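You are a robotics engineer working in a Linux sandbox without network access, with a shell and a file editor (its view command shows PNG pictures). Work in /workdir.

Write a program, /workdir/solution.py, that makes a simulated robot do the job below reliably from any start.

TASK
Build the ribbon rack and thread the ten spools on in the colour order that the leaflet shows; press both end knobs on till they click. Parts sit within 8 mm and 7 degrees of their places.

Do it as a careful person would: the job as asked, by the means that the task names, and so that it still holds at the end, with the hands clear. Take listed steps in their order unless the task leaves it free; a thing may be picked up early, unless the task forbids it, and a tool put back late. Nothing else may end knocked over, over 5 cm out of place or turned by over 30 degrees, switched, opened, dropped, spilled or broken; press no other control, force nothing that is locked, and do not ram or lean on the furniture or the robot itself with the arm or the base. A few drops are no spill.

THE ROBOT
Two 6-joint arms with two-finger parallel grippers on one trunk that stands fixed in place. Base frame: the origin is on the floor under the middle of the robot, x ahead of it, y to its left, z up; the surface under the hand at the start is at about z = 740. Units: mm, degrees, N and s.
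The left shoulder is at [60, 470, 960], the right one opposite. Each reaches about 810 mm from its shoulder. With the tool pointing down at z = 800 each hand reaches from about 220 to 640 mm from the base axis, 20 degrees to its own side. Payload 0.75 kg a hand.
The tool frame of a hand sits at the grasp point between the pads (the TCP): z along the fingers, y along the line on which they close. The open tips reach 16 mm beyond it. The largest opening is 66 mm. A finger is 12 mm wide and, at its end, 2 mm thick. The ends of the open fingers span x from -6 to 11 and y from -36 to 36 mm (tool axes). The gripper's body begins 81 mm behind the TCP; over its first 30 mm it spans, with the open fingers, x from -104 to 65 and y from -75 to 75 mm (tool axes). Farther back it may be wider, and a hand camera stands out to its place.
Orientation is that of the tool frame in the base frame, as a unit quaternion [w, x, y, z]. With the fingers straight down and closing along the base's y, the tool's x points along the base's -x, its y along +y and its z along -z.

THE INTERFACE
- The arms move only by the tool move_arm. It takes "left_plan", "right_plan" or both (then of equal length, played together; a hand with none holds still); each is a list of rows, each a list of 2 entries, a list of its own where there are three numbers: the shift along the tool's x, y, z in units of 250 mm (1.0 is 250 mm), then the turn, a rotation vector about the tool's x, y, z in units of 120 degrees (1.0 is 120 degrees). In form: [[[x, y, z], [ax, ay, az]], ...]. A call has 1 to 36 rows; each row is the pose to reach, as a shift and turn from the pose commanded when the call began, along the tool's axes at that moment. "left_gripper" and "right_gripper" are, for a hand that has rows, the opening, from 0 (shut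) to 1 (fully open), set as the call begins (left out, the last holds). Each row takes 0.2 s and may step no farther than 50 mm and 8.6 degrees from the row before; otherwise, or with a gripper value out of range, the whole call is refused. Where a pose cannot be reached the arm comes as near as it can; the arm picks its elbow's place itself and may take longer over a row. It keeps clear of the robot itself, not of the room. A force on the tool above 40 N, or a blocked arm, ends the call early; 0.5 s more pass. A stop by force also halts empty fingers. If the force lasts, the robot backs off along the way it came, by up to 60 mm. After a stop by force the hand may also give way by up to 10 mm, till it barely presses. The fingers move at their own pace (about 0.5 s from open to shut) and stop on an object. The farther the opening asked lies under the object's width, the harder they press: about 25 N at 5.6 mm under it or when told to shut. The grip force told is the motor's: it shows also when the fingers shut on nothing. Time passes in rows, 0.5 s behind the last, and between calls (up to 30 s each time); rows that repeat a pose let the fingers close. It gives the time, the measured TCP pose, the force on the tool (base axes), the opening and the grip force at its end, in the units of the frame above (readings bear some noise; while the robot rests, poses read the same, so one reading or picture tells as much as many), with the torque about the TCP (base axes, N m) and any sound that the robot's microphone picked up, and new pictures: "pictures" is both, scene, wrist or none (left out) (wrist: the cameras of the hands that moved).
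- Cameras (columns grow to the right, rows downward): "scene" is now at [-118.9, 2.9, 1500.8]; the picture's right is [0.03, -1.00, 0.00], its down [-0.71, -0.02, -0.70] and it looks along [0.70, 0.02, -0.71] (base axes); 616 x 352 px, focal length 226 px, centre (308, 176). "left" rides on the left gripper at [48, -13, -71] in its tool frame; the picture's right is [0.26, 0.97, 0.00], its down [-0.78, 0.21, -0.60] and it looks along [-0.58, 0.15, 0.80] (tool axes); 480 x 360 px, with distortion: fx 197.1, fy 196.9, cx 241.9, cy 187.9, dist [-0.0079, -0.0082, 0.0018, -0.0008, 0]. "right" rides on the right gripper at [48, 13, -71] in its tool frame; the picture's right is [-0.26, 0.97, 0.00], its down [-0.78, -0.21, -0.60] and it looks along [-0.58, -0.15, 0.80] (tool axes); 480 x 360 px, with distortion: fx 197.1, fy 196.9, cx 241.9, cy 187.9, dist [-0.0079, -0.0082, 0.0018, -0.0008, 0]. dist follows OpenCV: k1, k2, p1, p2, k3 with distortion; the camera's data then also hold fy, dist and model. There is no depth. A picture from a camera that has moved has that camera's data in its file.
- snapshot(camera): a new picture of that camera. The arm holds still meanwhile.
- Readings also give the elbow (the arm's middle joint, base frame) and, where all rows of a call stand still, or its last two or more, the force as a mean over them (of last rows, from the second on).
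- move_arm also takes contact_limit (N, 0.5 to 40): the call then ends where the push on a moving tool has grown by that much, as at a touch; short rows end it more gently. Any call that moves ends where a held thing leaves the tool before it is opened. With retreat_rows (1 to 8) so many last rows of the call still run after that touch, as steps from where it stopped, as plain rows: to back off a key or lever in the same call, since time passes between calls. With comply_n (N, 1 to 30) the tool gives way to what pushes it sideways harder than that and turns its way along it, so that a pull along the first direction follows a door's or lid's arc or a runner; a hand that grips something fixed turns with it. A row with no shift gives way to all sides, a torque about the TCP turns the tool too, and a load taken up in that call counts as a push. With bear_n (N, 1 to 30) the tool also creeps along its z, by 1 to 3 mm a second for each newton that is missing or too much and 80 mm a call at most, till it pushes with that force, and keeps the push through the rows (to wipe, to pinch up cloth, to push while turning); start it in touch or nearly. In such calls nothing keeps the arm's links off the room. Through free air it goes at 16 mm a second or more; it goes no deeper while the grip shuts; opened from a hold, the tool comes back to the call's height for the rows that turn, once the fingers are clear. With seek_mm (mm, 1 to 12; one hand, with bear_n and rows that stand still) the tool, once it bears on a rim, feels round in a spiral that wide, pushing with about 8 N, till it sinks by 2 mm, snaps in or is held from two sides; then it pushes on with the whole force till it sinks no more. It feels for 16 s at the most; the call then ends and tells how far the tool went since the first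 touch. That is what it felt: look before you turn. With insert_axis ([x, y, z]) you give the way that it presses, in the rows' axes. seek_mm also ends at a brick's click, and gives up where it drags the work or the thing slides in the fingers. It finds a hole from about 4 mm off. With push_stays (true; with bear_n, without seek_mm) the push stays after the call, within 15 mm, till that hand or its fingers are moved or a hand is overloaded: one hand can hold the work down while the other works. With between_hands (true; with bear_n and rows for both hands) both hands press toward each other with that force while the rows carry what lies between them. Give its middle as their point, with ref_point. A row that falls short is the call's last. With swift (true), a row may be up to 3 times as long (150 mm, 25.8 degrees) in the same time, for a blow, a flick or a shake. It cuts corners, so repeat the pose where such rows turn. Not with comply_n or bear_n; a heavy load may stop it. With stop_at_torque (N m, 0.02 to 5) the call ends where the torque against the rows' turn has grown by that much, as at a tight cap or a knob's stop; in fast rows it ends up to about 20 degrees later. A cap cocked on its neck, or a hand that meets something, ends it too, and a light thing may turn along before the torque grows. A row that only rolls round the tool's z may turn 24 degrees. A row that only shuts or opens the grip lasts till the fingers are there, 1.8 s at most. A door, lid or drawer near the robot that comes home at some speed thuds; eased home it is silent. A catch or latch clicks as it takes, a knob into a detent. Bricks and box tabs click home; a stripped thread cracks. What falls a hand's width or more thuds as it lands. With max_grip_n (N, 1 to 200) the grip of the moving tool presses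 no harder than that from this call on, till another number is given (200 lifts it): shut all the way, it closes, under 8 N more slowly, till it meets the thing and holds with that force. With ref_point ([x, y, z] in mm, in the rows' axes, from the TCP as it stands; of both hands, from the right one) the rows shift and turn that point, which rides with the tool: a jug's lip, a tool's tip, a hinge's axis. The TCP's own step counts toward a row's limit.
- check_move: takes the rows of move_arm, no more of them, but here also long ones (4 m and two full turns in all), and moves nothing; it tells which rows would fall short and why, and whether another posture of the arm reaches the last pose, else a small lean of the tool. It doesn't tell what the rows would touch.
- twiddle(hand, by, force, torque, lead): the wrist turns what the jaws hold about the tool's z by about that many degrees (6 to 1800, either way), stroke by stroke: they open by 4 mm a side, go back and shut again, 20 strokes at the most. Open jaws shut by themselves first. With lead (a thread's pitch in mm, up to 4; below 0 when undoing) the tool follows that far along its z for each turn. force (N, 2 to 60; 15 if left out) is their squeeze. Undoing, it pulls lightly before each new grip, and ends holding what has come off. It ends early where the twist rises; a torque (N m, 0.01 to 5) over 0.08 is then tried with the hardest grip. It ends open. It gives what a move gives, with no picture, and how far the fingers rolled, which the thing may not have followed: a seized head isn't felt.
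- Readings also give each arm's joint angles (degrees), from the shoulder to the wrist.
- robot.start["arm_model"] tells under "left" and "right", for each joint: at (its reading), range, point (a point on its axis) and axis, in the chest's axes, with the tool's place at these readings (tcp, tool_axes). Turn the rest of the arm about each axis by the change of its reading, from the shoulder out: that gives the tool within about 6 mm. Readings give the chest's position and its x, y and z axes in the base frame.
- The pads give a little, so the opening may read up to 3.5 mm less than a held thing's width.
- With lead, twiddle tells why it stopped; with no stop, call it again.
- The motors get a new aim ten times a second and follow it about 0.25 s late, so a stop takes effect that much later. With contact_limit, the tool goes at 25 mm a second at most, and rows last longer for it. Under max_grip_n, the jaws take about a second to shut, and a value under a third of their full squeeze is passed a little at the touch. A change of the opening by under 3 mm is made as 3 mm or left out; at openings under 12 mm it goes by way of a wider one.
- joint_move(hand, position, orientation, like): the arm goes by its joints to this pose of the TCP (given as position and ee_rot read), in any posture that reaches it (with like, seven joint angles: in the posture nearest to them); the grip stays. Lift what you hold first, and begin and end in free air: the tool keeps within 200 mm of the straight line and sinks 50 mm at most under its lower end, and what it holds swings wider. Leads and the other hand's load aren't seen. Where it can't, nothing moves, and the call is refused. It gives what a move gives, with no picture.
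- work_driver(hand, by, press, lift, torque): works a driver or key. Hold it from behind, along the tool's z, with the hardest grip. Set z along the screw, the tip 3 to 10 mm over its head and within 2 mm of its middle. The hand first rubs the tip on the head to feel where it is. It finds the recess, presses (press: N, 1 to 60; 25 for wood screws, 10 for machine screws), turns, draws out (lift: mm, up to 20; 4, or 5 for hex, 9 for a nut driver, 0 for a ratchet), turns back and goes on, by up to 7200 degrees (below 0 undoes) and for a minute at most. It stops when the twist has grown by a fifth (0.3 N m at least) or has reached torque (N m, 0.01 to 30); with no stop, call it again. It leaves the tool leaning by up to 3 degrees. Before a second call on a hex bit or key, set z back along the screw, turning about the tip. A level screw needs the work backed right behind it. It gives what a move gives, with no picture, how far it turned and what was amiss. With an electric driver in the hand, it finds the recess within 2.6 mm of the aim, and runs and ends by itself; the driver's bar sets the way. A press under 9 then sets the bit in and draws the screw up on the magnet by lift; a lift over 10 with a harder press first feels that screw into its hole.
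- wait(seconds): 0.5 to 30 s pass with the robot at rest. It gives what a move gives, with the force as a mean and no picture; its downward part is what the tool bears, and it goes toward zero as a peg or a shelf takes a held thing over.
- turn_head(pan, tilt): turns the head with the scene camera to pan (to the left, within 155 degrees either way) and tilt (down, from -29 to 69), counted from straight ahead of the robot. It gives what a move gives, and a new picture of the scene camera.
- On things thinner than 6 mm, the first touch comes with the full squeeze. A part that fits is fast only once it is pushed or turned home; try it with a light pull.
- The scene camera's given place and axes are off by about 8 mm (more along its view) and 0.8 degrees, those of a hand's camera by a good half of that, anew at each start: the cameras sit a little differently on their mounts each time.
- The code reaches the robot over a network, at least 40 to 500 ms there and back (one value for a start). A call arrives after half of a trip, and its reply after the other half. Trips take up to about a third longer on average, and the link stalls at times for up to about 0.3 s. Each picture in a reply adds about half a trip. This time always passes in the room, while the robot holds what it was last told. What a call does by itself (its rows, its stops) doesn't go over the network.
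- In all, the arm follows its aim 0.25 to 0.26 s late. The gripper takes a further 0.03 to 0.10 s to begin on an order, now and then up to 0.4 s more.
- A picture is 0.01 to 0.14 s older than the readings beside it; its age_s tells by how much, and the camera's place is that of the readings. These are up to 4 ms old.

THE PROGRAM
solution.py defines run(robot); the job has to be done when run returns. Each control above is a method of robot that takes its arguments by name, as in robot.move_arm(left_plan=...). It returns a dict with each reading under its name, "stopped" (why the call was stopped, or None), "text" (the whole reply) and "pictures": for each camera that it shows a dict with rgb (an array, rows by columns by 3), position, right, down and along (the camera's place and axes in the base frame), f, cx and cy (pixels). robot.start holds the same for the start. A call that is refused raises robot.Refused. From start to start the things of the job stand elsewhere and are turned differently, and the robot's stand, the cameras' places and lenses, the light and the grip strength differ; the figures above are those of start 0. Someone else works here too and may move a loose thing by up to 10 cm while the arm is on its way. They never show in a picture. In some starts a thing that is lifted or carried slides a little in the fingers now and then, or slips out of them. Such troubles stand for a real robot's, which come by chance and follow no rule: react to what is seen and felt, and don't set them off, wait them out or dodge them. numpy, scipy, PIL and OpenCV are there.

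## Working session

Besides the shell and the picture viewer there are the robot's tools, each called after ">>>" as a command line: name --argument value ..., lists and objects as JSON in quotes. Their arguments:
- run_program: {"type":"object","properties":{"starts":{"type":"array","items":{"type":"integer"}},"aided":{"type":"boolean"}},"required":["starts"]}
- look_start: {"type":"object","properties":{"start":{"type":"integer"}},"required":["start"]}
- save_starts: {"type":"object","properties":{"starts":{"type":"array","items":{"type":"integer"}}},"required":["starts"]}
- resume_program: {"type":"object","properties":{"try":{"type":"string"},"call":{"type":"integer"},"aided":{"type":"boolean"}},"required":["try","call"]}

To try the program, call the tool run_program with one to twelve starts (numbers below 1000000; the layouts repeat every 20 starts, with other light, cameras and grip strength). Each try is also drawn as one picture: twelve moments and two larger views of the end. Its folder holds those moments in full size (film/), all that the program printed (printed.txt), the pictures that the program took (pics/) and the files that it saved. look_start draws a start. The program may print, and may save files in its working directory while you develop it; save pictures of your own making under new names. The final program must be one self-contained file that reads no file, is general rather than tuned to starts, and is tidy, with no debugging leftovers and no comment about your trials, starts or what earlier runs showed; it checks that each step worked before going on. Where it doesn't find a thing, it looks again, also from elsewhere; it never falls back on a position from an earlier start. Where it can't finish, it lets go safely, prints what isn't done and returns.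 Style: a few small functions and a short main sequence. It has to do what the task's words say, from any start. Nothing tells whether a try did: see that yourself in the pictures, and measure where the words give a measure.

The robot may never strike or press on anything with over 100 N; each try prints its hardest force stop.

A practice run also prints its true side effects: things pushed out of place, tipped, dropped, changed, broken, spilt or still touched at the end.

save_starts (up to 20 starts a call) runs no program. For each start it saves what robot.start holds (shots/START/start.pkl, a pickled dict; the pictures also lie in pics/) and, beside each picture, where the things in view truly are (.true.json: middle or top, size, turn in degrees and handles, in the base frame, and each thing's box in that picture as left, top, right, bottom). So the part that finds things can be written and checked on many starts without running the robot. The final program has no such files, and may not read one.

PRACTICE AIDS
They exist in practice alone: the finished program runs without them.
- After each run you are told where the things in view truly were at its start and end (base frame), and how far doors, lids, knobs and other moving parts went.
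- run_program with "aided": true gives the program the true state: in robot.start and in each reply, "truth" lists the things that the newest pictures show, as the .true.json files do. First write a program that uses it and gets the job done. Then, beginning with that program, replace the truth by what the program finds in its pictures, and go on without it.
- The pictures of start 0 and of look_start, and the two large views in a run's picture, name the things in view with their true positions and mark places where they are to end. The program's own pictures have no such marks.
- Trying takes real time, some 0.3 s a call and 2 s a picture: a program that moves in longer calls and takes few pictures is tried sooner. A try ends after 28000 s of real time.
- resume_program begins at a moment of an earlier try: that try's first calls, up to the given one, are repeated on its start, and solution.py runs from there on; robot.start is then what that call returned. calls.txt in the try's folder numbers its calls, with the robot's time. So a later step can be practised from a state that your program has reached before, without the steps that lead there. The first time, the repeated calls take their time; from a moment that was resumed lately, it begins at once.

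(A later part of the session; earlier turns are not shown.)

```bash
cd /workdir && cat src/f_bench.py src/e_parts.py
```

```text
# ---------------------------------------------------------------- the bench

FLAT = spread((1, 1, .02), (.02, .02, .4))  # the doubt about a thing that may have slid a little
SLIP = spread((4, .15, 4), (.3, 4, .3))  # the same about a thing that slid between the fingers
HOVER = 70
PARKED = np.array([0, -15, 105, 0, 85, 0.])
OVERVIEW = [(-100, -270, 0), (60, -250, 0), (-130, -60, 0), (-100, 150, 0), (60, 120, 0)]


def back(mm):
    return pose(-mm * Z)


def best(cost):
    if not np.isfinite(cost).any():
        raise Failure("no hand reaches there")
    return np.unravel_index(cost.argmin(), cost.shape) if cost.ndim > 1 else cost.argmin()


class Bench:
    """The robot, the kit and what is known about them."""

    def __init__(self, robot):
        self.robot, self.belief, self.pictures, self.pushed, self.done = robot, Belief(), [], False, set()
        self.head = self.belief.add(Camera("head camera", None), spread(0, 0))
        self.arms = [Arm(robot, side, self.belief) for side in ("left", "right")]
        self.left, self.right = self.arms
        self.left.other, self.right.other = self.right, self.left
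        self.kit = Part("kit", None, pose((0, 0, TABLE_HEIGHT + MAT_THICKNESS)), kit_shapes() + base_shapes())
        self.belief.add(self.kit, spread(0, 0)).shapes = kit_shapes()
        self.base = Part("base", self.kit, np.eye(4), base_shapes())
        self.room = Frame("room", self.kit, shapes=room_shapes())
        self.upright, self.tie = make_upright(self.kit), make_tie(self.kit)
        self.rods = [Rod(self.kit, side, self.upright) for side in HOLES]
        self.parts = [self.base, self.upright, self.tie]
        self.parts += [part for rod in self.rods for part in (rod, rod.knob, *rod.spools)]
        for part in self.parts:
            self.belief.add(part, spread(1, (1, .01, 1)))
        for rod in self.rods:
            self.belief.add(rod.hole, spread((.15, 0, .2), (.4, 0, .6)))
        self.belief.loosen(self.base, FLAT, keep=0)
        self.upright.shapes = self.tie.shapes = ()

    def at(self, *place):
        """A point of the kit's frame in the world."""
        return (self.kit.pose @ (*place, 1))[:3]

    # Seeing

    def jumps(self, camera):
        """The parts that may have moved at a stroke: each with how far and along which axes,
        and with the share of its edges under which that is to be suspected."""
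        held = [(arm.held, SLIP, arm.tool.pose, .72) for arm in self.arms
                if arm.held and not (arm.held in self.rods and camera is arm.camera)]
        return held + [(self.base, 4 * FLAT, self.base.pose @ pose(-60 * Y), .72 if self.pushed else .35)]

    def observe(self, shot, camera):
        """Updates the belief from a picture. Where a part fits it badly, a jump of that part is tried."""
        picture, parts = Picture(shot, camera), [part for part in self.parts if part.shapes]
        fit = Fit(self.belief, picture).run(self.kit, parts)
        if fit.searched:
            fits = [fit] + [Fit(self.belief, picture).run(self.kit, parts) for _ in range(3)]
            fit = max(fits, key=lambda fit: fit.tally(self.kit)[1])
        for part, doubt, axes, suspect in self.jumps(camera):
            due, found = fit.tally(part)
            if due >= 12 and found < suspect * due:
                before = self.belief.cov.copy()
                self.belief.loosen(part, doubt, axes=axes)
                trial = Fit(self.belief, picture).run(self.kit, parts)
                now_due, now_found = trial.tally(part)
                if now_found > max(found + 4, max(found / due + .15, .55) * now_due):
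                    fit = trial
                else:
                    self.belief.cov = before
        fit.apply()
        self.pushed &= self.base not in fit.present
        if self.kit in fit.present:
            camera.casts, from_kit = picture.casts, inv(self.kit.pose)
            picture.camera = Camera(camera.name, self.kit, from_kit @ picture.pose)
            picture.hands = [Frame("hand", self.kit, from_kit @ arm.tool.pose, arm.tool.shapes) for arm in self.arms]
            self.pictures = self.pictures[-4:] + [picture]
        return fit

    def look(self, arm):
        if not arm.shot:
            arm.send([arm.command], look=True)
        shot, arm.shot = arm.shot, None
        if arm.held:
            self.belief.loosen(arm.held, SLIP / 12, axes=arm.tool.pose)
        return self.observe(shot, arm.camera)

    def find_kit(self):
        """Finds the mat with its base in a picture of the head's camera."""
        shot = self.robot.turn_head(pan=0, tilt=55)["pictures"]["scene"]
        self.belief.put(self.head, camera_pose(shot), spread((7, 7, 12), .8))
        evidence = Evidence(Picture(shot, self.head), self.kit, [arm.tool for arm in self.arms])
        grid = np.array(list(itertools.product(range(350, 750, 20), range(-200, 500, 20), [self.kit.pose[2, 3]])))
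        poses = np.concatenate([pose(grid, yaw * Z) for yaw in (-12, 0, 12)])
        self.belief.put(self.kit, poses[evidence.colour(poses)[0].argmax()], spread((10, 10, 2), (.2, .2, 5)))
        return self.observe(shot, self.head)

    def view(self, arm, target, distance, unlike, room=20, subject=None):
        """Takes a picture of a point from about this far, along a line unlike some others, which it adds to them."""
        sight = unit(arm.camera.local[:3, :3] @ (0, -.25, 1))
        turns = np.array(list(itertools.product(range(0, 360, 20), range(-60, 51, 10), range(-40, 41, 20), (1, 1.35, 1.8))))
        poses = turned(Z, turns[:, 0]) @ turned(Y, 180 + turns[:, 1]) @ turned(X, turns[:, 2])
        poses = pose(target) @ poses @ pose(-arm.camera.local[:3, 3] - distance * turns[:, 3:] * sight)
        lines, angles = poses[:, :3, :3] @ sight, arm.angles_for(poses)
        cost = (angle(lines, -Z) / 45) ** 2 + 2 * np.log(turns[:, 3]) + norm(angles - arm.angles, axis=1) / 250
        cost += sum(2 * np.exp(-(angle(lines, line) / 30) ** 2) for line in unlike)
        cost += 2 * (render(self.obstacles(arm, [subject]), target, -lines)[0] < distance)
        few = np.argsort(cost + strain(angles))[:500]
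        k = few[best(cost[few] + self.cost(arm, poses[few], OPEN, margin=room))]
        unlike.append(lines[k])
        self.travel(arm, angles[k], opening=None if arm.held else OPEN, look=True)
        return self.look(arm)

    def nearer(self, point):
        """The arm that is better placed to look at a point."""
        return min(self.arms, key=lambda arm: norm(arm.origin[:3, 3] - point) + 150 * bool(arm.held))

    def scan(self, spots):
        """Takes pictures of some points from well above whatever may stand there."""
        lines = []
        for spot in spots:
            arm = self.nearer(spot)
            self.park(arm.other)
            self.view(arm, spot, 300, lines, room=90)

    def sees(self, part, arm):
        """Whether a part shows where it is believed to be, in one of two close views."""
        lines = []
        return any(part in self.view(arm, part.middle(), 170, lines, subject=part).present for _ in range(2))

    def locate(self, part, middle, radius):
        """The likeliest pose of a part that lies near a point, and what the latest pictures say for it."""
        others = [body for body in [self.kit] + self.parts if body.shapes and not body.rides_on(part)]
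        evidences = [Evidence(picture, part, others + picture.hands) for picture in self.pictures]
        places = middle + RANDOM.uniform(-radius, radius, (4000 + 100 * radius, 3))
        kit = placed(inv(self.kit.pose), places)
        places[:, 2] = self.at(0, 0, 0)[2] - MAT_THICKNESS * ~within(kit, MAT)
        places[:, 2] += BASE_TOP * (self.base in others) * within(placed(inv(self.base.pose), places), BASE)
        poses = []
        for rest in part.rests:
            lift = -placed(pose(turn=rest), part.corners)[:, 2].min()
            poses.append(pose(places + lift * Z, np.outer(RANDOM.uniform(0, 360, len(places)), Z)) @ pose(turn=rest))
        poses = np.concatenate(poses)
        for count, every, jitter in ((4000, 23, 4), (600, 7, 2.5), (150, 3, 1.5), (150, 1, 1), (150, 1, .5)):
            poses = poses[np.argsort(-merit(evidences, poses, every))[:count]]
            steps = RANDOM.normal(size=(3, count, 6)) * spread(jitter, (jitter / 5, jitter / 5, jitter))
            shaken = pose(poses[:, :3, 3] + steps[..., :3], steps[..., 3:]) @ pose(-poses[:, :3, 3]) @ poses
            poses = np.concatenate([poses, *shaken])
        merits = merit(evidences, poses)
        return poses[merits.argmax()], merits.max()

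    def lose(self, part):
        """Notes that a part is no longer where it was."""
        part.shapes, self.pictures = (), []

    def examine(self, part, T):
        """Takes a closer look at a part that seems to lie at T, to tell how it lies. Tells whether it is there."""
        part.shapes = part.model
        self.belief.put(part, T, spread(3, 3))
        arm, lines = self.nearer(part.middle()), [-Z]
        self.park(arm.other)
        if len(part.rests) > 1:
            for _ in range(3):
                self.view(arm, part.middle(), 180, lines, 30, part)
            self.belief.put(part, self.locate(part, part.pose[:3, 3], 15)[0], spread(2, 3))
        return self.sees(part, arm)

    def find(self, part):
        """Looks for a lost part around where it was, then all over the mat.
        A part of the rack that is found nowhere else is taken to be in the rack after all."""
        parent, local, middle = part.parent, part.local, np.r_[part.middle()[:2], self.at(0, 0, 10)[2]]
        self.belief.attach(part, self.kit)
        everywhere = [self.at(*spot) for spot in OVERVIEW]
        for spots, radius in (([] if self.pictures else [middle] * 2, 170), ([middle] * 3, 170), (everywhere, 450)):
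            self.scan(spots)
            T, score = self.locate(part, middle, radius) if self.pictures else (None, 0)
            if score > .2 and self.examine(part, T):
                self.done.discard(part.name)
                return
            part.shapes = ()
        part.parent, part.shapes = parent, () if parent is self.kit else part.model
        self.belief.put(part, parent.pose @ local, spread((.3, 3, .3), .3))
        raise Failure(f"the {part.name} is nowhere to be seen")

    def confirm(self, part):
        """Makes sure of where a part is. Tells whether that took no further move."""
        arm = next((arm for arm in self.arms if arm.shot), self.nearer(part.middle()))
        if part in self.look(arm).present:
            return True
        if part.parent is self.kit:
            self.belief.loosen(part, 4 * FLAT, axes=pose(part.middle()))
        else:
            self.belief.loosen(part, spread(12 * Y, 0))
        if part in self.look(arm).present:
            return True
        if not self.sees(part, arm):
            self.lose(part)
            raise Failure(f"the {part.name} is not where it should be")
        return False

    def touched(self):
        """Allows for the rack having been pushed a little."""
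        self.pushed = True
        self.belief.loosen(self.base, FLAT, axes=self.base.pose @ pose(-60 * Y))
        self.belief.loosen(self.kit, FLAT / 4)
        if self.upright.parent is self.base:
            self.belief.loosen(self.upright, spread(0, .3 * X))
        if self.tie.parent is self.upright:
            self.belief.loosen(self.tie, spread((.3, 1.5, .5), (1, .3, 1.5)))

    # Moving

    def obstacles(self, arm, ignore=()):
        bodies = [body for body in self.belief.bodies() if body not in (arm.tool, arm.held, *ignore)]
        return [self.room] + bodies + [arm.other.forearm()] * (arm.other.tool in bodies)

    def cost(self, arm, poses, opening=None, ignore=(), margin=0):
        """How bad each tool pose is for the joints and for the hand's room; infinite where it can't be."""
        cost = strain(arm.angles_for(poses))
        good = np.isfinite(cost)
        points = hand_points(round(arm.opening if opening is None else opening))
        cost[good] += crowding(clearance(self.obstacles(arm, ignore), poses[good], points, 25 + margin) - margin)
        return cost

    def travel(self, arm, goal, **options):
        """Moves to a posture by the joints, over whatever is in the way."""
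        points = hand_points(round(max(arm.opening, options.get("opening") or 0)))
        if arm.held:
            points = np.vstack([points, placed(arm.held.local, arm.held.skin[0])])
        start, up = arm.angles, np.array([0, -1, 0, 0, 0, 0])
        routes = [[start + first * up, goal + last * up, goal]
                  for first, last in itertools.product((0, 6, 14, 28), repeat=2)]
        routes += [[np.r_[start[0], PARKED[1:3], start[3:]], np.r_[goal[0], PARKED[1:3], goal[3:]], goal + 10 * up, goal]]
        costs = []
        for route in routes:
            path = arm.glide(route, 20)
            room = clearance(self.obstacles(arm), arm.pose_at(path), points)
            wanted, needed = (np.minimum(room[0] + rate * norm((path - start) * LEVERS, axis=1),
                                         room[-1] + rate * norm((path - goal) * LEVERS, axis=1)) for rate in (.3, .07))
            costs.append(len(path) + 8 * np.maximum(np.minimum(wanted, 20) - room, 0).max()
                         + 1e4 * (room < np.minimum(needed - 1, 4)).any())
            if costs[-1] == len(path) and len(costs) == 1:
                break
        if min(costs) > 1e4:
            raise Failure("no free way")
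        if not arm.follow(arm.glide(routes[np.argmin(costs)]), **options):
            raise Failure("the arm was stopped on its way")

    def back_off(self, arm):
        """Takes a hand out of a tight place by the freest of a few straight moves."""
        ways = [back(HOVER), inv(arm.tool.pose) @ pose(HOVER * Z) @ arm.tool.pose]
        paths = [between(arm.tool.pose, arm.tool.pose @ way, 7) for way in ways]
        rooms = [clearance(self.obstacles(arm), path, hand_points(round(arm.opening))).sum()
                 - 100 * np.isinf(strain(arm.angles_for(path))).sum() for path in paths]
        if min(rooms) < 7 * 25:
            arm.follow(arm.angles_for(paths[np.argmax(rooms)]), free=False)

    def park(self, arm):
        if abs(arm.angles - PARKED).max() > 3:
            self.travel(arm, PARKED)

    def slide(self, arm, T, pace=15, **options):
        """Moves the tool straight to a pose through free air."""
        if not arm.follow(arm.line(T, pace), **options):
            raise Failure("the arm was stopped on its way")


# ---------------------------------------------------------------- parts and their grips

DOWN = turned(Y, 180)
HALF_TURNS = pose(turn=180 * np.array([0 * X, Z, X, Y]))
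ROLLS = turned(Y, np.arange(0, 360, 15))
TIP = FINGER[0][0]


class Part(Frame):
    """A body with its ways to look the same, to lie on a flat top and to be gripped.
    A part whose place is not known has no shapes."""

    def __init__(self, name, parent, local, shapes, symmetries=(), rests=(0 * X,), grips=()):
        super().__init__(name, parent, local, shapes)
        self.corners = np.vstack([shape.corners for shape in shapes])
        size = np.ptp(self.corners, axis=0)
        self.skin = skin(shapes, np.sqrt(size @ np.roll(size, 1) / 130))
        self.model, self.symmetries, self.rests = shapes, np.array(symmetries), rests
        self.grips, self.widths, self.costs = (np.array([grip[k] for grip in grips]) for k in range(3))

    def correct(self, step):
        """A round part is never turned about its own axis, since no picture can tell that turn."""
        super().correct(step * (1, 1, 1, 1, len(self.symmetries) < len(ROLLS), 1))

    def middle(self):
        return placed(self.pose, self.skin[0]).mean(0)


def grip(place, heading, pitch, depth):
    """A tool pose from above, turned by `heading`, pitched about the line on which the fingers close,
    with the tips `depth` beyond a place."""
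    return pose(place, heading * Z) @ DOWN @ turned(Y, pitch) @ pose((depth - TIP) * Z)


def drum_grips(y, width, headings, depths, lean=75):
    return [(grip(y * Y, heading, pitch, depth), width, (pitch / lean) ** 2 + (max(depths) - depth) / 10)
            for heading in headings for pitch in range(-lean, lean + 1, 15) for depth in depths]


def make_upright(kit):
    grips = [(grip((0, 0, 72), 0, pitch, 14), 42, (pitch / 40) ** 2) for pitch in range(-50, 51, 10)]
    return Part("upright", kit, pose(UPRIGHT_HOME), upright_shapes(), HALF_TURNS[:2], grips=grips)


def make_tie(kit):
    faces = [(grip((x, 0, z), 0, pitch, 0), 7.6, (pitch / 70) ** 2 + abs(x) / 50 + (z + 4) / 30)
             for x in (-28, -12, -6, 0, 6, 12, 28) for z in (-4, 5) for pitch in range(-60, 61, 10)]
    edges = [(turned(X, 90) @ grip(x * X, 0, pitch, depth), 32, 2.5 - depth / 4 + (pitch / 40) ** 2)
             for x in (-30, 0, 30) for depth in (0, 2) for pitch in range(-45, 46, 15)]
    return Part("tie bar", kit, pose(TIE_HOME), tie_shapes(), HALF_TURNS, [0 * X, 90 * X], faces + edges)


def make_knob(kit, side):
    sides = [side for y in (0, -3) for side in drum_grips(y, KNOB_WIDTH, (90, -90), (2, 4))]
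    ends = [(grip(0 * X, heading, 0, depth), 2 * KNOB_HALF, .5 - depth / 20) for heading in (0, 180) for depth in (3, 7)]
    rests = [0 * X, 90 * X, -90 * X]
    return Part(side + " knob", kit, pose(KNOB_HOMES[side]), knob_shapes(), ROLLS, rests, sides + ends)


def make_spool(kit, colour):
    symmetries = np.concatenate([ROLLS, HALF_TURNS[1] @ ROLLS])
    faces = [(grip(10 * Z, 0, 0, 4), SPOOL_WIDTH, 1)]
    return Part(colour + " spool", kit, pose((*SPOOL_HOMES[colour], 23.4)), spool_shapes(colour), symmetries,
                [0 * X, 90 * X], drum_grips(0, 47, (90,), (3, 7, 13)) + faces)


class Rod(Part):
    """A rod with the spools and the knob that are meant for it. Its `hole` is the line along which it slides."""

    def __init__(self, kit, side, upright):
        grips = drum_grips(-42, 11, (-90,), (7, 11), 30)  # from here the hand's camera sees both ends
        super().__init__(side + " rod", kit, pose(ROD_HOMES[side]), rod_shapes(), ROLLS, [2.2 * X], grips)
        self.hole = Frame(side + " hole", upright, pose((HOLES[side], 0, HOLE_HEIGHT), ROD_DROOP * X))
        self.spools, self.knob = [make_spool(kit, colour) for colour in COLOUR_ORDER[side]], make_knob(kit, side)

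    def sticking_out(self):
        """How far the head is from the upright."""
        return self.local[1, 3] - UPRIGHT_HALF

    def along(self, y):
        return (self.pose @ (0, y, 0, 1))[:3]


@functools.cache
def hand_points(opening):
    """Points all over the hand, closer together on the fingers."""
    shapes = hand_shapes(opening)
    pitches = [24] * 4 + [6, 14] * 2
    return np.vstack([points for shape, pitch in zip(shapes, pitches)
                      for points in (shape.corners, skin([shape], pitch)[0])])


def clearance(bodies, poses, points, far=25):
    """For each pose: how near points that ride on it come to the bodies, up to `far`."""
    world = placed(poses, points).reshape(-1, 3)
    nearest = np.full(len(poses), float(far))
    for body in bodies:
        T = body.pose
        corners = placed(T, np.vstack([shape.corners for shape in body.shapes]))
        near = np.flatnonzero(world[:, 2] < corners[:, 2].max() + far)
        near = near[(abs(world[near, :2] - (corners.max(0) + corners.min(0))[:2] / 2)
                     < np.ptp(corners, axis=0)[:2] / 2 + far).all(1)]
        local = (world[near] - T[:3, 3]) @ T[:3, :3]
        for shape in body.shapes:
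            close = ((local > shape.corners.min(0) - far) & (local < shape.corners.max(0) + far)).all(1)
            np.minimum.at(nearest, near[close] // len(points), shape.distance(local[close]))
    return nearest


def crowding(room):
    """The cost of passing something at this distance."""
    return np.where(room < .3, np.inf, 3 * np.maximum(1 - room / 9, 0) ** 2 + .3 * (1 - room / 25))
```

```bash
cd /workdir && cat src/g_handling.py
```

```text
# ---------------------------------------------------------------- picking and handing over

HANDOVER = 4  # what a handover costs beside a poor posture or a tight fit
SPARE = 16  # how much wider than a part the fingers are before they shut on it


def leaning_cost(tools):
    return (angle(tools[..., :3, 2], -Z) / 70) ** 4


def askew(stances):
    """The cost of each stance of a part for leaning away from the first one."""
    return 150 * (1 - abs(stances[:, :3, 1] @ stances[0, :3, 1]))


def grip_costs(bench, arm, part, goals, spare, ignore):
    """The cost of each grip (columns) in each stance of a part (rows), over some goals.
    A goal is a pose in all its stances. At the last goal the hand also has to come or go."""
    tools = [stances[:, None] @ part.grips for stances in goals]
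    cost = leaning_cost(tools[-1]) + askew(goals[-1])[:, None]
    for T, weight in [(T, 1 / len(tools)) for T in tools] + [(tools[-1] @ back(mm), .3) for mm in (HOVER / 2, HOVER)]:
        cost[cost > 8] = np.inf
        for width in np.unique(part.widths):
            good = np.isfinite(cost) & (part.widths == width)
            cost[good] += weight * bench.cost(arm, T[good], min(width + spare, OPEN), ignore)
    return cost


def placing_costs(bench, arm, part, goals):
    """What each grip costs for bringing a part to some goals."""
    cost = grip_costs(bench, arm, part, goals, 10, [part, arm.other.tool]).min(0) if goals else np.inf
    return part.costs + np.minimum(cost, 3 * HANDOVER)


def second_grips(part, hold, width, costs):
    """The cost of each stance and grip while another hand has the part by `hold`."""
    cost = np.tile(np.where(costs < costs.min() + 3, costs, np.inf), (len(part.symmetries), 1))
    holds = part.symmetries[:, None] @ part.grips
    cost[angle(holds[..., :3, 2], hold[:3, 2]) < 60] = np.inf
    first = [Frame("hand", None, hold, hand_shapes(round(opening))) for opening in (width, width + 10)]
    for mm, own in itertools.product((0, 20), np.unique(part.widths)):
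        good = np.isfinite(cost) & (part.widths == own)
        for opening, hand in ((min(own + SPARE, OPEN), first[0]), (own, first[1])):
            cost[good] += crowding(clearance([hand], holds[good] @ back(mm), hand_points(round(opening))) - 4) / 2
    return cost


def choose(bench, part, goals, spare):
    """The hand, its pose on the part and the part's width there that best suit picking and placing."""
    placing = {arm: placing_costs(bench, arm, part, goals) for arm in bench.arms}
    options, stances = [], part.pose @ part.symmetries
    for arm in bench.arms:
        take = grip_costs(bench, arm, part, [pose(40 * Z) @ stances, stances], spare, [arm.other.tool])
        holds = part.symmetries[take.argmin(0)] @ part.grips
        options += zip(take.min(0) + placing[arm], take.min(0) + part.costs, itertools.repeat(arm), holds, part.widths)
    totals, takes = np.transpose([option[:2] for option in options])
    for k in np.argsort(takes)[:16]:
        arm, hold, width = options[k][2:]
        if takes[k] + HANDOVER + placing[arm.other].min() < totals.min():
            totals[k] = min(totals[k], takes[k] + HANDOVER + second_grips(part, hold, width, placing[arm.other]).min())
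    return options[best(totals)][2:]


def inspect(bench, arm, part, hover):
    """Takes the open hand to a pose near a part, and makes sure of the part from there."""
    bench.travel(arm, arm.angles_for(part.pose @ hover), opening=OPEN, look=True)
    if not bench.confirm(part):
        bench.travel(arm, arm.angles_for(part.pose @ hover))


def shut_on(bench, arm, part, hold, width, spare=SPARE):
    """Shuts the fingers on a part, coming from the place above its grip."""
    bench.slide(arm, part.pose @ hold @ back(22), opening=width + spare, look=True)
    bench.look(arm)
    bench.slide(arm, part.pose @ hold @ back(4), 10)
    arm.settle(2)
    bench.slide(arm, part.pose @ hold, 5)
    arm.settle(1.3)
    arm.send([arm.command] * 3, opening=0)
    if not arm.holds(width):
        arm.send([arm.command] * 3, opening=width + spare)
        bench.belief.loosen(part, spread(3, 5))
        part.costs = part.costs + RANDOM.uniform(0, 1, len(part.costs))  # so that other grips get their turn
        raise Failure(f"the fingers missed the {part.name}")
    arm.width = width


def grasp(bench, arm, part, *grip):
    shut_on(bench, arm, part, *grip)
    bench.belief.attach(part, arm.tool)
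    bench.belief.loosen(part, spread((.7, 1, .7), (.8, .7, .8)), axes=arm.tool.pose)
    arm.held = part


def let_go(bench, arm, hover=HOVER):
    """Opens the fingers and draws the hand back."""
    arm.held = None
    arm.send([arm.command] * 2, opening=arm.width + 14)
    bench.slide(arm, arm.tool.pose @ back(hover), look=True)


def witness(bench, arm):
    """Lets the other hand look at the held part from the side, where a slip shows best."""
    bench.belief.loosen(arm.held, SLIP, axes=arm.tool.pose)
    edgewise = (arm.tool.pose @ ROLLS[::2])[:, :3, 0]
    bench.view(arm.other, arm.held.middle(), 210, list(edgewise), 35, arm.held)
    bench.park(arm.other)


def watch(bench, arm):
    """Looks at the held part. A hand's own camera hardly tells the tilt of a rod, so a doubtful one is witnessed."""
    due, found = bench.look(arm).tally(arm.held)
    if arm.held in bench.rods and found <= .55 * due:
        witness(bench, arm)


def pick(bench, part, goals):
    for arm in bench.arms:
        if arm.held:
            put_down(bench, arm)
    try:
        spare = SPARE
        arm, hold, width = choose(bench, part, goals, spare)
    except Failure:
        spare = SPARE / 2
        arm, hold, width = choose(bench, part, goals, spare)
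    bench.park(arm.other)
    inspect(bench, arm, part, hold @ back(HOVER))
    grasp(bench, arm, part, hold, width, spare)
    bench.slide(arm, pose(45 * Z) @ arm.tool.pose, 10, look=True)
    watch(bench, arm)
    return arm


def meeting(bench, giver, holds, costs):
    """The pose of the held part at which the other hand best takes it, and which of some holds it uses."""
    taker, part = giver.other, giver.held
    places = np.array(list(itertools.product((300, 370, 440), (-60, 0, 60), (900, 950))))
    poses = pose(np.resize(places, (5400, 3)), Rotation.random(5400, random_state=0).as_rotvec(degrees=True))
    tools = {giver: poses @ inv(part.local) + 0 * holds[:, None], taker: poses @ holds[:, None]}
    stations = [(arm, T @ back(mm)) for arm, T in tools.items() for mm in (0, HOVER)]
    cost = costs[:, None] + sum(strain(arm.angles_for(T)) + leaning_cost(T) / 8 for arm, T in stations) / 2
    few = np.unravel_index(np.argsort(cost, axis=None)[:200], cost.shape)
    k = best(cost[few] + sum(bench.cost(arm, T[few], OPEN, [part, arm.other.tool], 10) for arm, T in stations))
    return poses[few[1][k]], few[0][k]


def hand_over(bench, giver, goals):
    """Passes the held part to the other hand, by the grip that is best for bringing it to some goals."""
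    taker, part = giver.other, giver.held
    placing = placing_costs(bench, taker, part, goals)
    if goals and placing.min() >= 3 * HANDOVER:  # only the giver can place it, so it has to come back
        first = placing_costs(bench, giver, part, goals)
        placing = part.costs / 3 + [second_grips(part, *grip, first).min() for grip in zip(part.grips, part.widths)]
    cost = second_grips(part, inv(part.local), giver.width, placing)
    stances, grips = np.unravel_index(np.argsort(cost, axis=None)[:12], cost.shape)
    holds = part.symmetries[stances] @ part.grips[grips]
    T, k = meeting(bench, giver, holds, cost[stances, grips])
    bench.park(taker)
    bench.travel(giver, giver.angles_for(tool_for(giver, T)), look=True)
    bench.look(giver)
    bench.travel(taker, taker.angles_for(part.pose @ holds[k] @ back(HOVER)), opening=OPEN, look=True)
    bench.look(taker)
    grasp(bench, taker, part, holds[k], part.widths[grips[k]])
    let_go(bench, giver)
    bench.belief.loosen(part, SLIP / 3, axes=taker.tool.pose)
    bench.park(giver)
    bench.look(taker)
    return taker


def tool_for(arm, T):
    """Where the tool has to be for its part to be at T."""
    return T @ inv(arm.held.local)


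def stance_costs(bench, arm, goals):
    """What it costs to bring the held part to some goals, in each of their stances."""
    tools = [tool_for(arm, stances) for stances in goals]
    cost = sum(bench.cost(arm, T, arm.width + 7, [arm.other.tool]) for T in tools) / len(tools)
    cost += .3 * bench.cost(arm, tools[-1] @ back(HOVER), arm.width + 10, [arm.other.tool])
    return cost + leaning_cost(tools[-1]) + askew(goals[-1])


def bring(bench, part, goals):
    """Brings a part to the first of some goals, in a hand that can take it on through the others."""
    arm = next((arm for arm in bench.arms if arm.held is part), None) or pick(bench, part, goals)
    cost = stance_costs(bench, arm, goals)
    for _ in range(2):
        if cost.min() > HANDOVER and cost.min() > HANDOVER + placing_costs(bench, arm.other, part, goals).min():
            arm = hand_over(bench, arm, goals)
            cost = stance_costs(bench, arm, goals)
    bench.park(arm.other)
    bench.travel(arm, arm.angles_for(tool_for(arm, goals[0][best(cost)])), look=True)
    watch(bench, arm)
    return arm


def put_down(bench, arm):
    """Lays the held part on a free spot of the mat."""
    part = arm.held
    stances = np.concatenate([pose(turn=rest) @ part.symmetries for rest in part.rests])
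    stances = stances[np.argsort(leaning_cost(tool_for(arm, stances)))[:4]]
    corners = placed(stances, part.corners)
    stances = pose(-np.c_[corners.mean(1)[:, :2], corners[..., 2].min(1)]) @ stances
    count = 1000
    drops = RANDOM.choice((3, 8, 14), count)
    spots = np.transpose([RANDOM.uniform(low + 30, high - 30, count) for low, high in MAT] + [drops])
    poses = bench.kit.pose @ pose(spots, np.outer(RANDOM.uniform(0, 360, count), Z)) @ np.resize(stances, (count, 4, 4))
    tools = tool_for(arm, poses)
    obstacles = bench.obstacles(arm, [bench.kit])[1:] + [Frame("rails", bench.kit, shapes=bench.kit.shapes[1:])]
    cost = drops / 3 + leaning_cost(tools) + bench.cost(arm, tools, arm.width + 14)
    cost += 2 * crowding(clearance(obstacles, pose(np.outer(2 - drops, Z)) @ poses, part.skin[0]))
    T = tools[best(cost)]
    bench.travel(arm, arm.angles_for(pose(40 * Z) @ T))
    bench.slide(arm, pose(-2 * Z) @ T, 8)
    bench.belief.attach(part, bench.kit)
    bench.belief.loosen(part, spread(3, 4))
    let_go(bench, arm)
```

```bash
cd /workdir && cat src/h_fitting.py src/z_main.py
```

```text
# ---------------------------------------------------------------- leading parts in

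def sideways(way):
    """Unit vectors across a way: a zero one first, then up, down and to both sides."""
    up = unit(np.cross(way, X)) * np.sign(np.cross(way, X) @ (0, .1, 1))
    return np.array([0 * up, up, -up, np.cross(way, up), np.cross(up, way)])


class Seat:
    """A part's place on another one and the straight way into it. `lead` is the part's leading point,
    which meets the way's mouth `depth` mm before the place and may be `play` mm off to go in.
    A part with wide holes may take one of several `leans` on its way."""

    def __init__(self, part, parent, place, way, lead, depth, play, leans=(0,)):
        self.part, self.parent, self.local = part, parent, pose(place)
        self.way, self.lead, self.depth, self.play = way, lead * way, depth, play
        self.stances = np.concatenate([turned(X, lean) @ part.symmetries for lean in leans])

    def pose(self, short=0.):
        return self.parent.pose @ self.local @ pose(-short * self.way)

    def goals(self, end=0):
        """The part's stances before the mouth and `end` mm short of the place."""
        return [self.pose(short) @ self.stances for short in (self.depth + 20, end)]

    def stance(self):
        """The stance that the part is nearest to."""
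        return self.stances[np.trace(inv(self.pose() @ self.stances) @ self.part.pose, axis1=1, axis2=2).argmax()]

    def error(self):
        """How far the part's leading point is short of its place and to the side of its way, and the part's tilt."""
        T = inv(self.pose()) @ self.part.pose @ inv(self.stance())
        shift = (T @ (*self.lead, 1))[:3] - self.lead
        return -shift @ self.way, norm(np.cross(shift, self.way)), angle(T[:3, :3] @ self.way, self.way)

    def direction(self):
        return self.pose()[:3, :3] @ self.way

    def mouth(self):
        return (self.pose(self.depth) @ (*self.lead, 1))[:3]


def advance(arm, seat, end, shift=0 * X, look=False):
    """Moves the held part along its way until it is `end` mm short of its seat. Tells whether it got there."""
    start, stance = seat.error()[0], seat.stance()
    shorts = np.linspace(start, end, int(abs(start - end) / 4) + 2)[1:]
    path = arm.angles_for(np.array([tool_for(arm, pose(shift) @ seat.pose(short) @ stance) for short in shorts]))
    arm.follow(path, min(start, end) > seat.depth, look=look)
    return seat.error()[0] < end + 4


def feel(arm, seat):
    """Slides the held part around on the rim that it has met, ever wider. Returns the shift at which it sank in."""
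    rim, across = seat.error()[0], sideways(seat.direction())[1::2]
    for k in range(14):
        shift = seat.play * (.35 + k / 12) * np.array([np.cos(1.25 * k), np.sin(1.25 * k)]) @ across
        advance(arm, seat, rim - 6, shift)
        if seat.error()[0] < rim - 3.3:
            return shift


def creep(arm, seat, end):
    """Moves the held part past the mouth of its way in short steps. Tells whether it got in."""
    shift, start = 0 * X, seat.depth + 5
    for short in np.linspace(start, end, round((start - end) / max(seat.play, 2.7)) + 1):
        if short < seat.error()[0] and not advance(arm, seat, short, shift):
            shift = feel(arm, seat)
            if shift is None:
                return False
    return True


def enter(bench, seat, end):
    """Brings a part to the mouth of its way and leads it in, by an arm that can take it on until it is
    `end` mm short of its seat. After a miss it backs off and aims anew. Returns the arm."""
    arm, lead_in = bring(bench, seat.part, seat.goals(end)), min(12, .6 * seat.depth)
    for _ in range(3):
        for clear in (13, 8):
            advance(arm, seat, seat.depth + clear, look=True)
            watch(bench, arm)
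        entered = creep(arm, seat, seat.depth - lead_in)
        bench.touched()
        if entered:
            bench.belief.loosen(seat.part, SLIP / 4, axes=arm.tool.pose)
            watch(bench, arm)
            if seat.error()[0] < seat.depth - lead_in / 2:
                return arm
        advance(arm, seat, seat.depth + 25, look=True)
        bench.look(arm)
        witness(bench, arm)
    raise Failure(f"the {seat.part.name} does not go in")


def feed(arm, start, stroke, mouth, step=11):
    """Moves the tool from a pose by a stroke, in short steps. Where it catches, it backs off and tries
    again, tilted a little about the mouth of the way. Returns how much of the stroke is left."""
    way, distance = unit(stroke), norm(stroke)
    done = (arm.tool.pose - start)[:3, 3] @ way
    for side in np.vstack([1.2 * sideways(way), 2.6 * sideways(way)[1:]]):
        tilt = pose(mouth, np.cross(side, way)) @ pose(-mouth)
        gain = stride = 0
        while done < distance - 2.5 and gain >= stride / 2:
            stride = min(step, distance - done)
            arm.follow(arm.line(tilt @ pose((done + stride) * way) @ start, 4), free=False)
            gain = (arm.tool.pose - start)[:3, 3] @ way - done
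            done += gain
        if done > distance - 4:
            break
        done -= 3
        arm.follow(arm.line(pose(done * way) @ start, 2), free=False)
    return distance - done


def insert(bench, arm, seat, end):
    """Leads the held part on along its way until it is `end` mm short of its seat."""
    short = seat.error()[0]
    feed(arm, tool_for(arm, seat.pose(short) @ seat.stance()), (short - end) * seat.direction(), seat.mouth())
    bench.touched()


def withdraw(bench, arm, seat, reason):
    """Takes the held part out of its way again."""
    bench.belief.loosen(seat.part, SLIP, axes=arm.tool.pose)
    advance(arm, seat, seat.depth + 20, look=True)
    bench.look(arm)
    raise Failure(f"the {seat.part.name} {reason}")


def deposit(bench, arm, seat):
    """Eases off, and notes that the held part now rests in its way."""
    arm.relax()
    T = seat.pose(seat.error()[0])
    bench.belief.attach(seat.part, seat.parent)
    bench.belief.put(seat.part, T, spread(1, 1))


def borne(arm, slack):
    """Lowers the held part and tells whether it came to rest on something, within some slack."""
    start = arm.tool.pose
    arm.follow(arm.line(pose(-(slack + 10) * Z) @ start, 3), free=False)
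    sunk = start[2, 3] - arm.tool.pose[2, 3]
    arm.follow(arm.line(pose(-slack / 2 * Z) @ start, 3), free=False)
    return sunk < slack + 6.5


# ---------------------------------------------------------------- pushing

@functools.cache
def pokes():
    """Tool poses in which the shut fingertips touch the origin from the side of +y, and their costs."""
    turns = np.array(list(itertools.product(range(0, 360, 10), (0, 15, 30, 40, 50, 60), range(0, 360, 30))))
    poses = turned(Y, turns[:, 0]) @ turned(X, 90 + turns[:, 1]) @ turned(Z, turns[:, 2])
    tips = np.array(list(itertools.product(FINGER[0][1], (-2, 2), [TIP])))
    weights = np.exp(-placed(poses, tips)[..., 1])
    return poses @ pose(-weights @ tips / weights.sum(1, keepdims=True)), (turns[:, 1] / 60) ** 2


def poke_for(bench, arm, rod):
    """The tool's pose on a rod in which the shut fingertips best push its head home."""
    poses, cost = pokes()
    poses = pose(HEAD_LENGTH * Y) @ poses
    cost = cost + leaning_cost(rod.pose @ poses)
    for out, hover, opening in ((0, 0, 0), (-rod.sticking_out(), 0, 0), (15, 0, 0), (15, 45, OPEN)):
        good = np.isfinite(cost)
        tools = rod.pose @ pose(out * Y) @ poses[good] @ back(hover)
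        cost[good] += bench.cost(arm, tools, opening, [arm.other.tool] + [rod] * (not hover))
    return poses[best(cost)]


@functools.cache
def clamps():
    """Tool poses in which the fingers hold a knob whose end is at the origin and faces +y, and their costs."""
    turns = np.array(list(itertools.product(range(0, 360, 5), range(0, 61, 5), (90, 270), (0, 3, 6))))
    poses = turned(Y, turns[:, 0]) @ turned(X, 90 + turns[:, 1]) @ turned(Z, turns[:, 2])
    shallow = turns[:, 3:]
    return pose((shallow / 2 - 9) * Y) @ poses @ back(TIP - 7 + shallow), (turns[:, 1] / 60) ** 2 + turns[:, 3] / 6


@contextlib.contextmanager
def clamped(bench, arm, part, end):
    """Holds a knob, or a rod by its head, for a while. `end` is the pose of its outer face on the part."""
    holds, cost = clamps()
    tools, hover = part.pose @ end @ holds, 40
    stations = (tools, KNOB_WIDTH + SPARE), (tools @ back(hover), OPEN)
    cost = cost + leaning_cost(tools)
    few = np.argsort(cost + sum(strain(arm.angles_for(T)) for T, _ in stations))[:600]
    cost = cost[few] + sum(bench.cost(arm, T[few], opening, [arm.other.tool]) for T, opening in stations)
    hold = end @ holds[few[best(cost)]]
    inspect(bench, arm, part, hold @ back(hover))
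    shut_on(bench, arm, part, hold, KNOB_WIDTH)
    try:
        yield
    finally:
        arm.relax()
        let_go(bench, arm, hover)
        bench.look(arm)


def squeeze(bench, way):
    """Both hands push toward each other in short, ever firmer pushes, until there is a click."""
    stands = {bench.left: (-way, bench.left.angles), bench.right: (way, bench.right.angles)}

    def push(*forces):
        together({arm: [arm.leaning(force * way, arm.tool.pose[:3, 3], angles) for force in forces]
                  for arm, (way, angles) in stands.items()})

    for peak in (11, 16, 21, 26, 32, 32):
        push(*np.minimum((5, 14, 23, 32, 32, 23, 14, 5), peak))
        if bench.left.clicked:
            break
    push(2, 0)


# ---------------------------------------------------------------- the steps of the leaflet

def fit_upright(bench):
    seat = Seat(bench.upright, bench.base, SLOT_FLOOR * Z, -Z, 0, BASE_TOP - SLOT_FLOOR, 2)
    arm = enter(bench, seat, 0)
    insert(bench, arm, seat, 0)
    arm.press(6 * seat.direction(), bench.upright.middle())
    if seat.error()[0] > 4:
        withdraw(bench, arm, seat, "jams in the slot")
    deposit(bench, arm, seat)
    let_go(bench, arm)
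    bench.confirm(bench.upright)
    if seat.error()[0] > 3 or seat.error()[2] > 3.5:
        raise Failure("the upright is not down in its slot")


def hang(bench, rod, out, doubt, front=-np.inf):
    """Notes that a rod has slid, with its spools, until its head is about `out` mm from the upright.
    Something may have pushed the spools back as far as `front`, counted along the rod from its tip."""
    way, rod.parent = max(out, 0) - rod.sticking_out(), rod.hole
    bench.belief.put(rod, rod.hole.pose @ pose((UPRIGHT_HALF + max(out, 0)) * Y), spread((.01, doubt, .01), .001))
    bench.belief.loosen(rod.hole, spread(0, (.15, 0, .2)))
    front += rod.local[1, 3] - ROD_LENGTH
    for k, spool in reversed(list(enumerate(spool for spool in rod.spools if spool.parent is rod.hole))):
        limit = -UPRIGHT_HALF - (k + .5) * SPOOL_WIDTH
        y = min(max(spool.local[1, 3] + way, front + SPOOL_WIDTH / 2), limit)
        slide = 1.5 + min(doubt, limit - y) / 2
        bench.belief.put(spool, rod.hole.pose @ pose((0, y, -SPOOL_PLAY)), spread((.3, slide, .2), (2, .1, 2)))
        front = y + SPOOL_WIDTH / 2


def push_home(bench, rod):
    """Pushes a rod in until its head meets the upright. The rods slide freely, so this is done more than once."""
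    arm = bench.left
    if arm.held:
        hand_over(bench, arm, [])
    bench.park(arm.other)
    bench.belief.loosen(rod, spread(3 * Y, 0))
    poke = poke_for(bench, arm, rod)
    near, clear = pose(4 * Y) @ poke, pose(15 * Y) @ poke
    inspect(bench, arm, rod, clear @ back(45))
    if rod.sticking_out() > 1:
        arm.send([arm.command] * 2, opening=0)
        bench.slide(arm, rod.pose @ clear)
        bench.slide(arm, rod.pose @ near, 4)
        arm.settle(2)
        start = rod.pose @ near
        hang(bench, rod, 0, 0)
        left = feed(arm, start, (rod.pose @ poke - start)[:3, 3], rod.along(-60))
        arm.press(-3 * rod.pose[:3, 1], rod.along(HEAD_LENGTH))
        arm.relax()
        hang(bench, rod, left - 2, 1.5)
        bench.touched()
        arm.follow(arm.line(rod.pose @ clear, 5), free=False)
        bench.slide(arm, rod.pose @ clear @ back(45))
        arm.send([arm.command] * 2, opening=OPEN, look=True)
        bench.look(arm)
    if rod.sticking_out() > 3:
        raise Failure(f"the {rod.name} does not go all the way in")


def fit_rod(bench, rod):
    if not rod.rides_on(bench.upright):
        seat = Seat(rod, bench.upright, rod.hole.local[:3, 3] + UPRIGHT_HALF * Y, -Y, ROD_LENGTH, ROD_LENGTH, 2.7)
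        arm = enter(bench, seat, 72)
        insert(bench, arm, seat, 72)
        if seat.error()[0] > ROD_LENGTH - 25:
            withdraw(bench, arm, seat, "catches in its hole")
        deposit(bench, arm, seat)
        let_go(bench, arm)
        bench.confirm(rod)
    push_home(bench, rod)


def threaded_depth(bench, arm, seat, rods):
    """Looks at some rods, since one that was missed has been pushed back.
    Returns how far the held part is on the rod that it is on the least."""
    for rod in rods:
        hang(bench, rod, rod.sticking_out() + 4, 7, seat.depth - seat.error()[0] - 4)
    if arm is bench.right:
        bench.view(bench.left, np.mean([rod.along(HEAD_LENGTH + 3) for rod in rods], axis=0), 200, [], 35)
        bench.park(bench.left)
    bench.look(arm)
    lead = seat.part.pose @ inv(seat.stance()) @ (*seat.lead, 1)
    return min((inv(rod.pose) @ lead)[1] + ROD_LENGTH for rod in rods)


def thread(bench, seat, rods, slack, least=None):
    """Threads a part on the ends of rods and feels that they bear it. Where a `least` depth is given,
    that is checked in a picture too. Returns the arm, which is yet to let go."""
    arm, deep = enter(bench, seat, 0), min(seat.depth, 18)
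    for depth in (deep, deep - 6):  # drawing back leaves behind a rod that was only pushed along
        advance(arm, seat, seat.depth - depth)
    if borne(arm, slack):
        insert(bench, arm, seat, 0)
        if threaded_depth(bench, arm, seat, rods) > least if least else seat.depth - seat.error()[0] > 20:
            deposit(bench, arm, seat)
            return arm
    for rod in rods:
        hang(bench, rod, max(rod.sticking_out(), deep / 2), deep / 2)
    withdraw(bench, arm, seat, "missed the rod")


def fit_spool(bench, rod, spool):
    if spool.parent is not rod.hole:
        if rod.sticking_out() > 5:
            push_home(bench, rod)
        half = SPOOL_WIDTH / 2
        deep, shallow = (Seat(spool, rod, (depth - half - ROD_LENGTH) * Y, Y, half, depth, 5) for depth in (40, 28))
        easy = any(placing_costs(bench, arm, spool, deep.goals()).min() < 2 for arm in bench.arms)
        arm = thread(bench, deep if easy else shallow, [rod], SPOOL_PLAY)
        bench.belief.attach(spool, rod.hole)
        hang(bench, rod, rod.sticking_out() + .7, 2)
        let_go(bench, arm)
    bench.confirm(spool)


def fit_tie(bench):
    if bench.tie.parent is not bench.upright:
        for rod in bench.rods:
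            push_home(bench, rod)
        tips = placed(inv(bench.upright.pose), [rod.along(-ROD_LENGTH) for rod in bench.rods]).mean(0)
        depth = KNOB_BORE + 2 * TIE_HALF + 1
        seat = Seat(bench.tie, bench.upright, tips + (depth - TIE_HALF) * Y, Y, TIE_HALF, depth, 3.5, (0, -6, 6, -12, 12))
        arm = thread(bench, seat, bench.rods, 1.8, 11)
        bench.belief.put(bench.tie, pose(-1.8 * Z) @ bench.tie.pose, spread(1, 1.5))
        let_go(bench, arm)
    bench.confirm(bench.tie)


def fit_knob(bench, rod):
    knob, depth = rod.knob, KNOB_BORE + 1
    if knob.parent is not rod:
        push_home(bench, rod)
        seat = Seat(knob, rod, (depth - KNOB_HALF - ROD_LENGTH) * Y, Y, KNOB_HALF, depth, 3.5)
        bench.left.clicked = bench.right.clicked = False
        arm = thread(bench, seat, [rod], 1.5, 7)
        bench.belief.put(knob, pose(-Z) @ seat.pose(max(seat.error()[0], 2)), spread(1, 2))
        let_go(bench, arm)
    bench.confirm(knob)
    if not bench.left.clicked:
        press_knob(bench, rod, knob)
    if not bench.left.clicked:
        raise Failure(f"the {knob.name} did not click")
    push_home(bench, rod)


def press_knob(bench, rod, knob):
    """Holds the knob with one hand and the rod's head with the other, and presses them together."""
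    bench.park(bench.left)
    with clamped(bench, bench.right, knob, pose(-KNOB_HALF * Y, 180 * Z)):
        hang(bench, rod, rod.sticking_out(), 2)
        with clamped(bench, bench.left, rod, pose(HEAD_LENGTH * Y)):
            squeeze(bench, rod.pose[:3, 1])
            hang(bench, rod, 2, 2)
            bench.belief.loosen(knob, spread(1, 2))
            bench.touched()


# ---------------------------------------------------------------- the job

TROUBLES = Failure, ArithmeticError, LookupError, ValueError


def survey(bench):
    """Finds the kit and calibrates both arms on it."""
    for arm in bench.arms:
        arm.synchronise()
        arm.follow(arm.glide([PARKED]))
    bench.find_kit()
    for arm, spots in ((bench.right, [(-90, -200), (-20, -270), (-100, -230)]),
                       (bench.left, [(-60, -20), (-90, 130), (30, 140), (-20, 170)])):
        bench.park(arm.other)
        bench.pictures, lines = [], []
        for spot in spots:
            fit = bench.view(arm, bench.at(*spot, 10), 310, lines, room=90)
        if bench.kit not in fit.present:
            raise Failure("the kit is not to be seen")


def look_over(bench):
    """Looks at the rack from two sides and makes sure of each part that does not show as it should."""
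    middle, lines = (bench.base.pose @ (0, -60, 70, 1))[:3], []
    arm = bench.nearer(middle)
    bench.park(arm.other)
    fits = [bench.view(arm, middle, 260, lines, room=50) for _ in range(2)]
    for part in bench.parts:
        seen, missed = (any(part in parts for parts in sets) for sets in zip(*[(f.present, f.absent) for f in fits]))
        if part.rides_on(bench.base) and missed and not seen:
            bench.confirm(part)


def finish(bench):
    for rod in bench.rods:
        push_home(bench, rod)
    look_over(bench)


def recover(bench, afresh):
    """After a failure: notes what has left the fingers, and takes both hands out of the way.
    To start afresh, a held part is laid down."""
    for arm in bench.arms:
        if arm.dropped:
            bench.belief.attach(arm.dropped, bench.kit)
            bench.lose(arm.dropped)
            arm.dropped = None
        arm.relax()
        bench.back_off(arm)
        if arm.held and afresh:
            put_down(bench, arm)
    bench.touched()


def leaflet(bench):
    """The steps in their order: each one's name, its function and that function's arguments."""
    far, near = bench.rods
    steps = [("kit found", survey), ("upright", fit_upright)] + [(rod.name, fit_rod, rod) for rod in bench.rods]
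    steps += [(rod.spools[k].name, fit_spool, rod, rod.spools[k]) for k in range(len(far.spools)) for rod in (near, far)]
    steps += [("tie bar", fit_tie)] + [(rod.knob.name, fit_knob, rod) for rod in bench.rods]
    return steps + [("last check", finish)]


def still_open(bench):
    return [step for step in leaflet(bench) if step[0] not in bench.done]


def attempt(bench, failures):
    """Does the first step that is open, after finding whatever has gone astray."""
    if failures:
        recover(bench, afresh=failures % 2 == 0)
    if "kit found" in bench.done:
        for part in bench.parts:
            if not part.shapes:
                bench.find(part)
        if failures % 2:
            look_over(bench)
    name, step, *arguments = still_open(bench)[0]
    step(bench, *arguments)
    bench.done.add(name)


def clear_hands(bench):
    for _ in range(3):
        try:
            recover(bench, afresh=True)
            for arm in bench.arms:
                bench.park(arm)
            return
        except TROUBLES as trouble:
            print(f"The hands are not clear yet: {trouble}.")


def run(robot):
    bench, in_a_row, in_all = Bench(robot), 0, 0
    while still_open(bench) and in_a_row < 8 and in_all < 30:
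        try:
            attempt(bench, in_a_row)
            in_a_row = 0
        except TROUBLES as trouble:
            print(f"Trouble: {trouble}.")
            in_a_row, in_all = in_a_row + 1, in_all + 1
    clear_hands(bench)
    left = ", ".join(step[0] for step in still_open(bench))
    print(f"Not done: {left}." if left else "The rack is built.")
```

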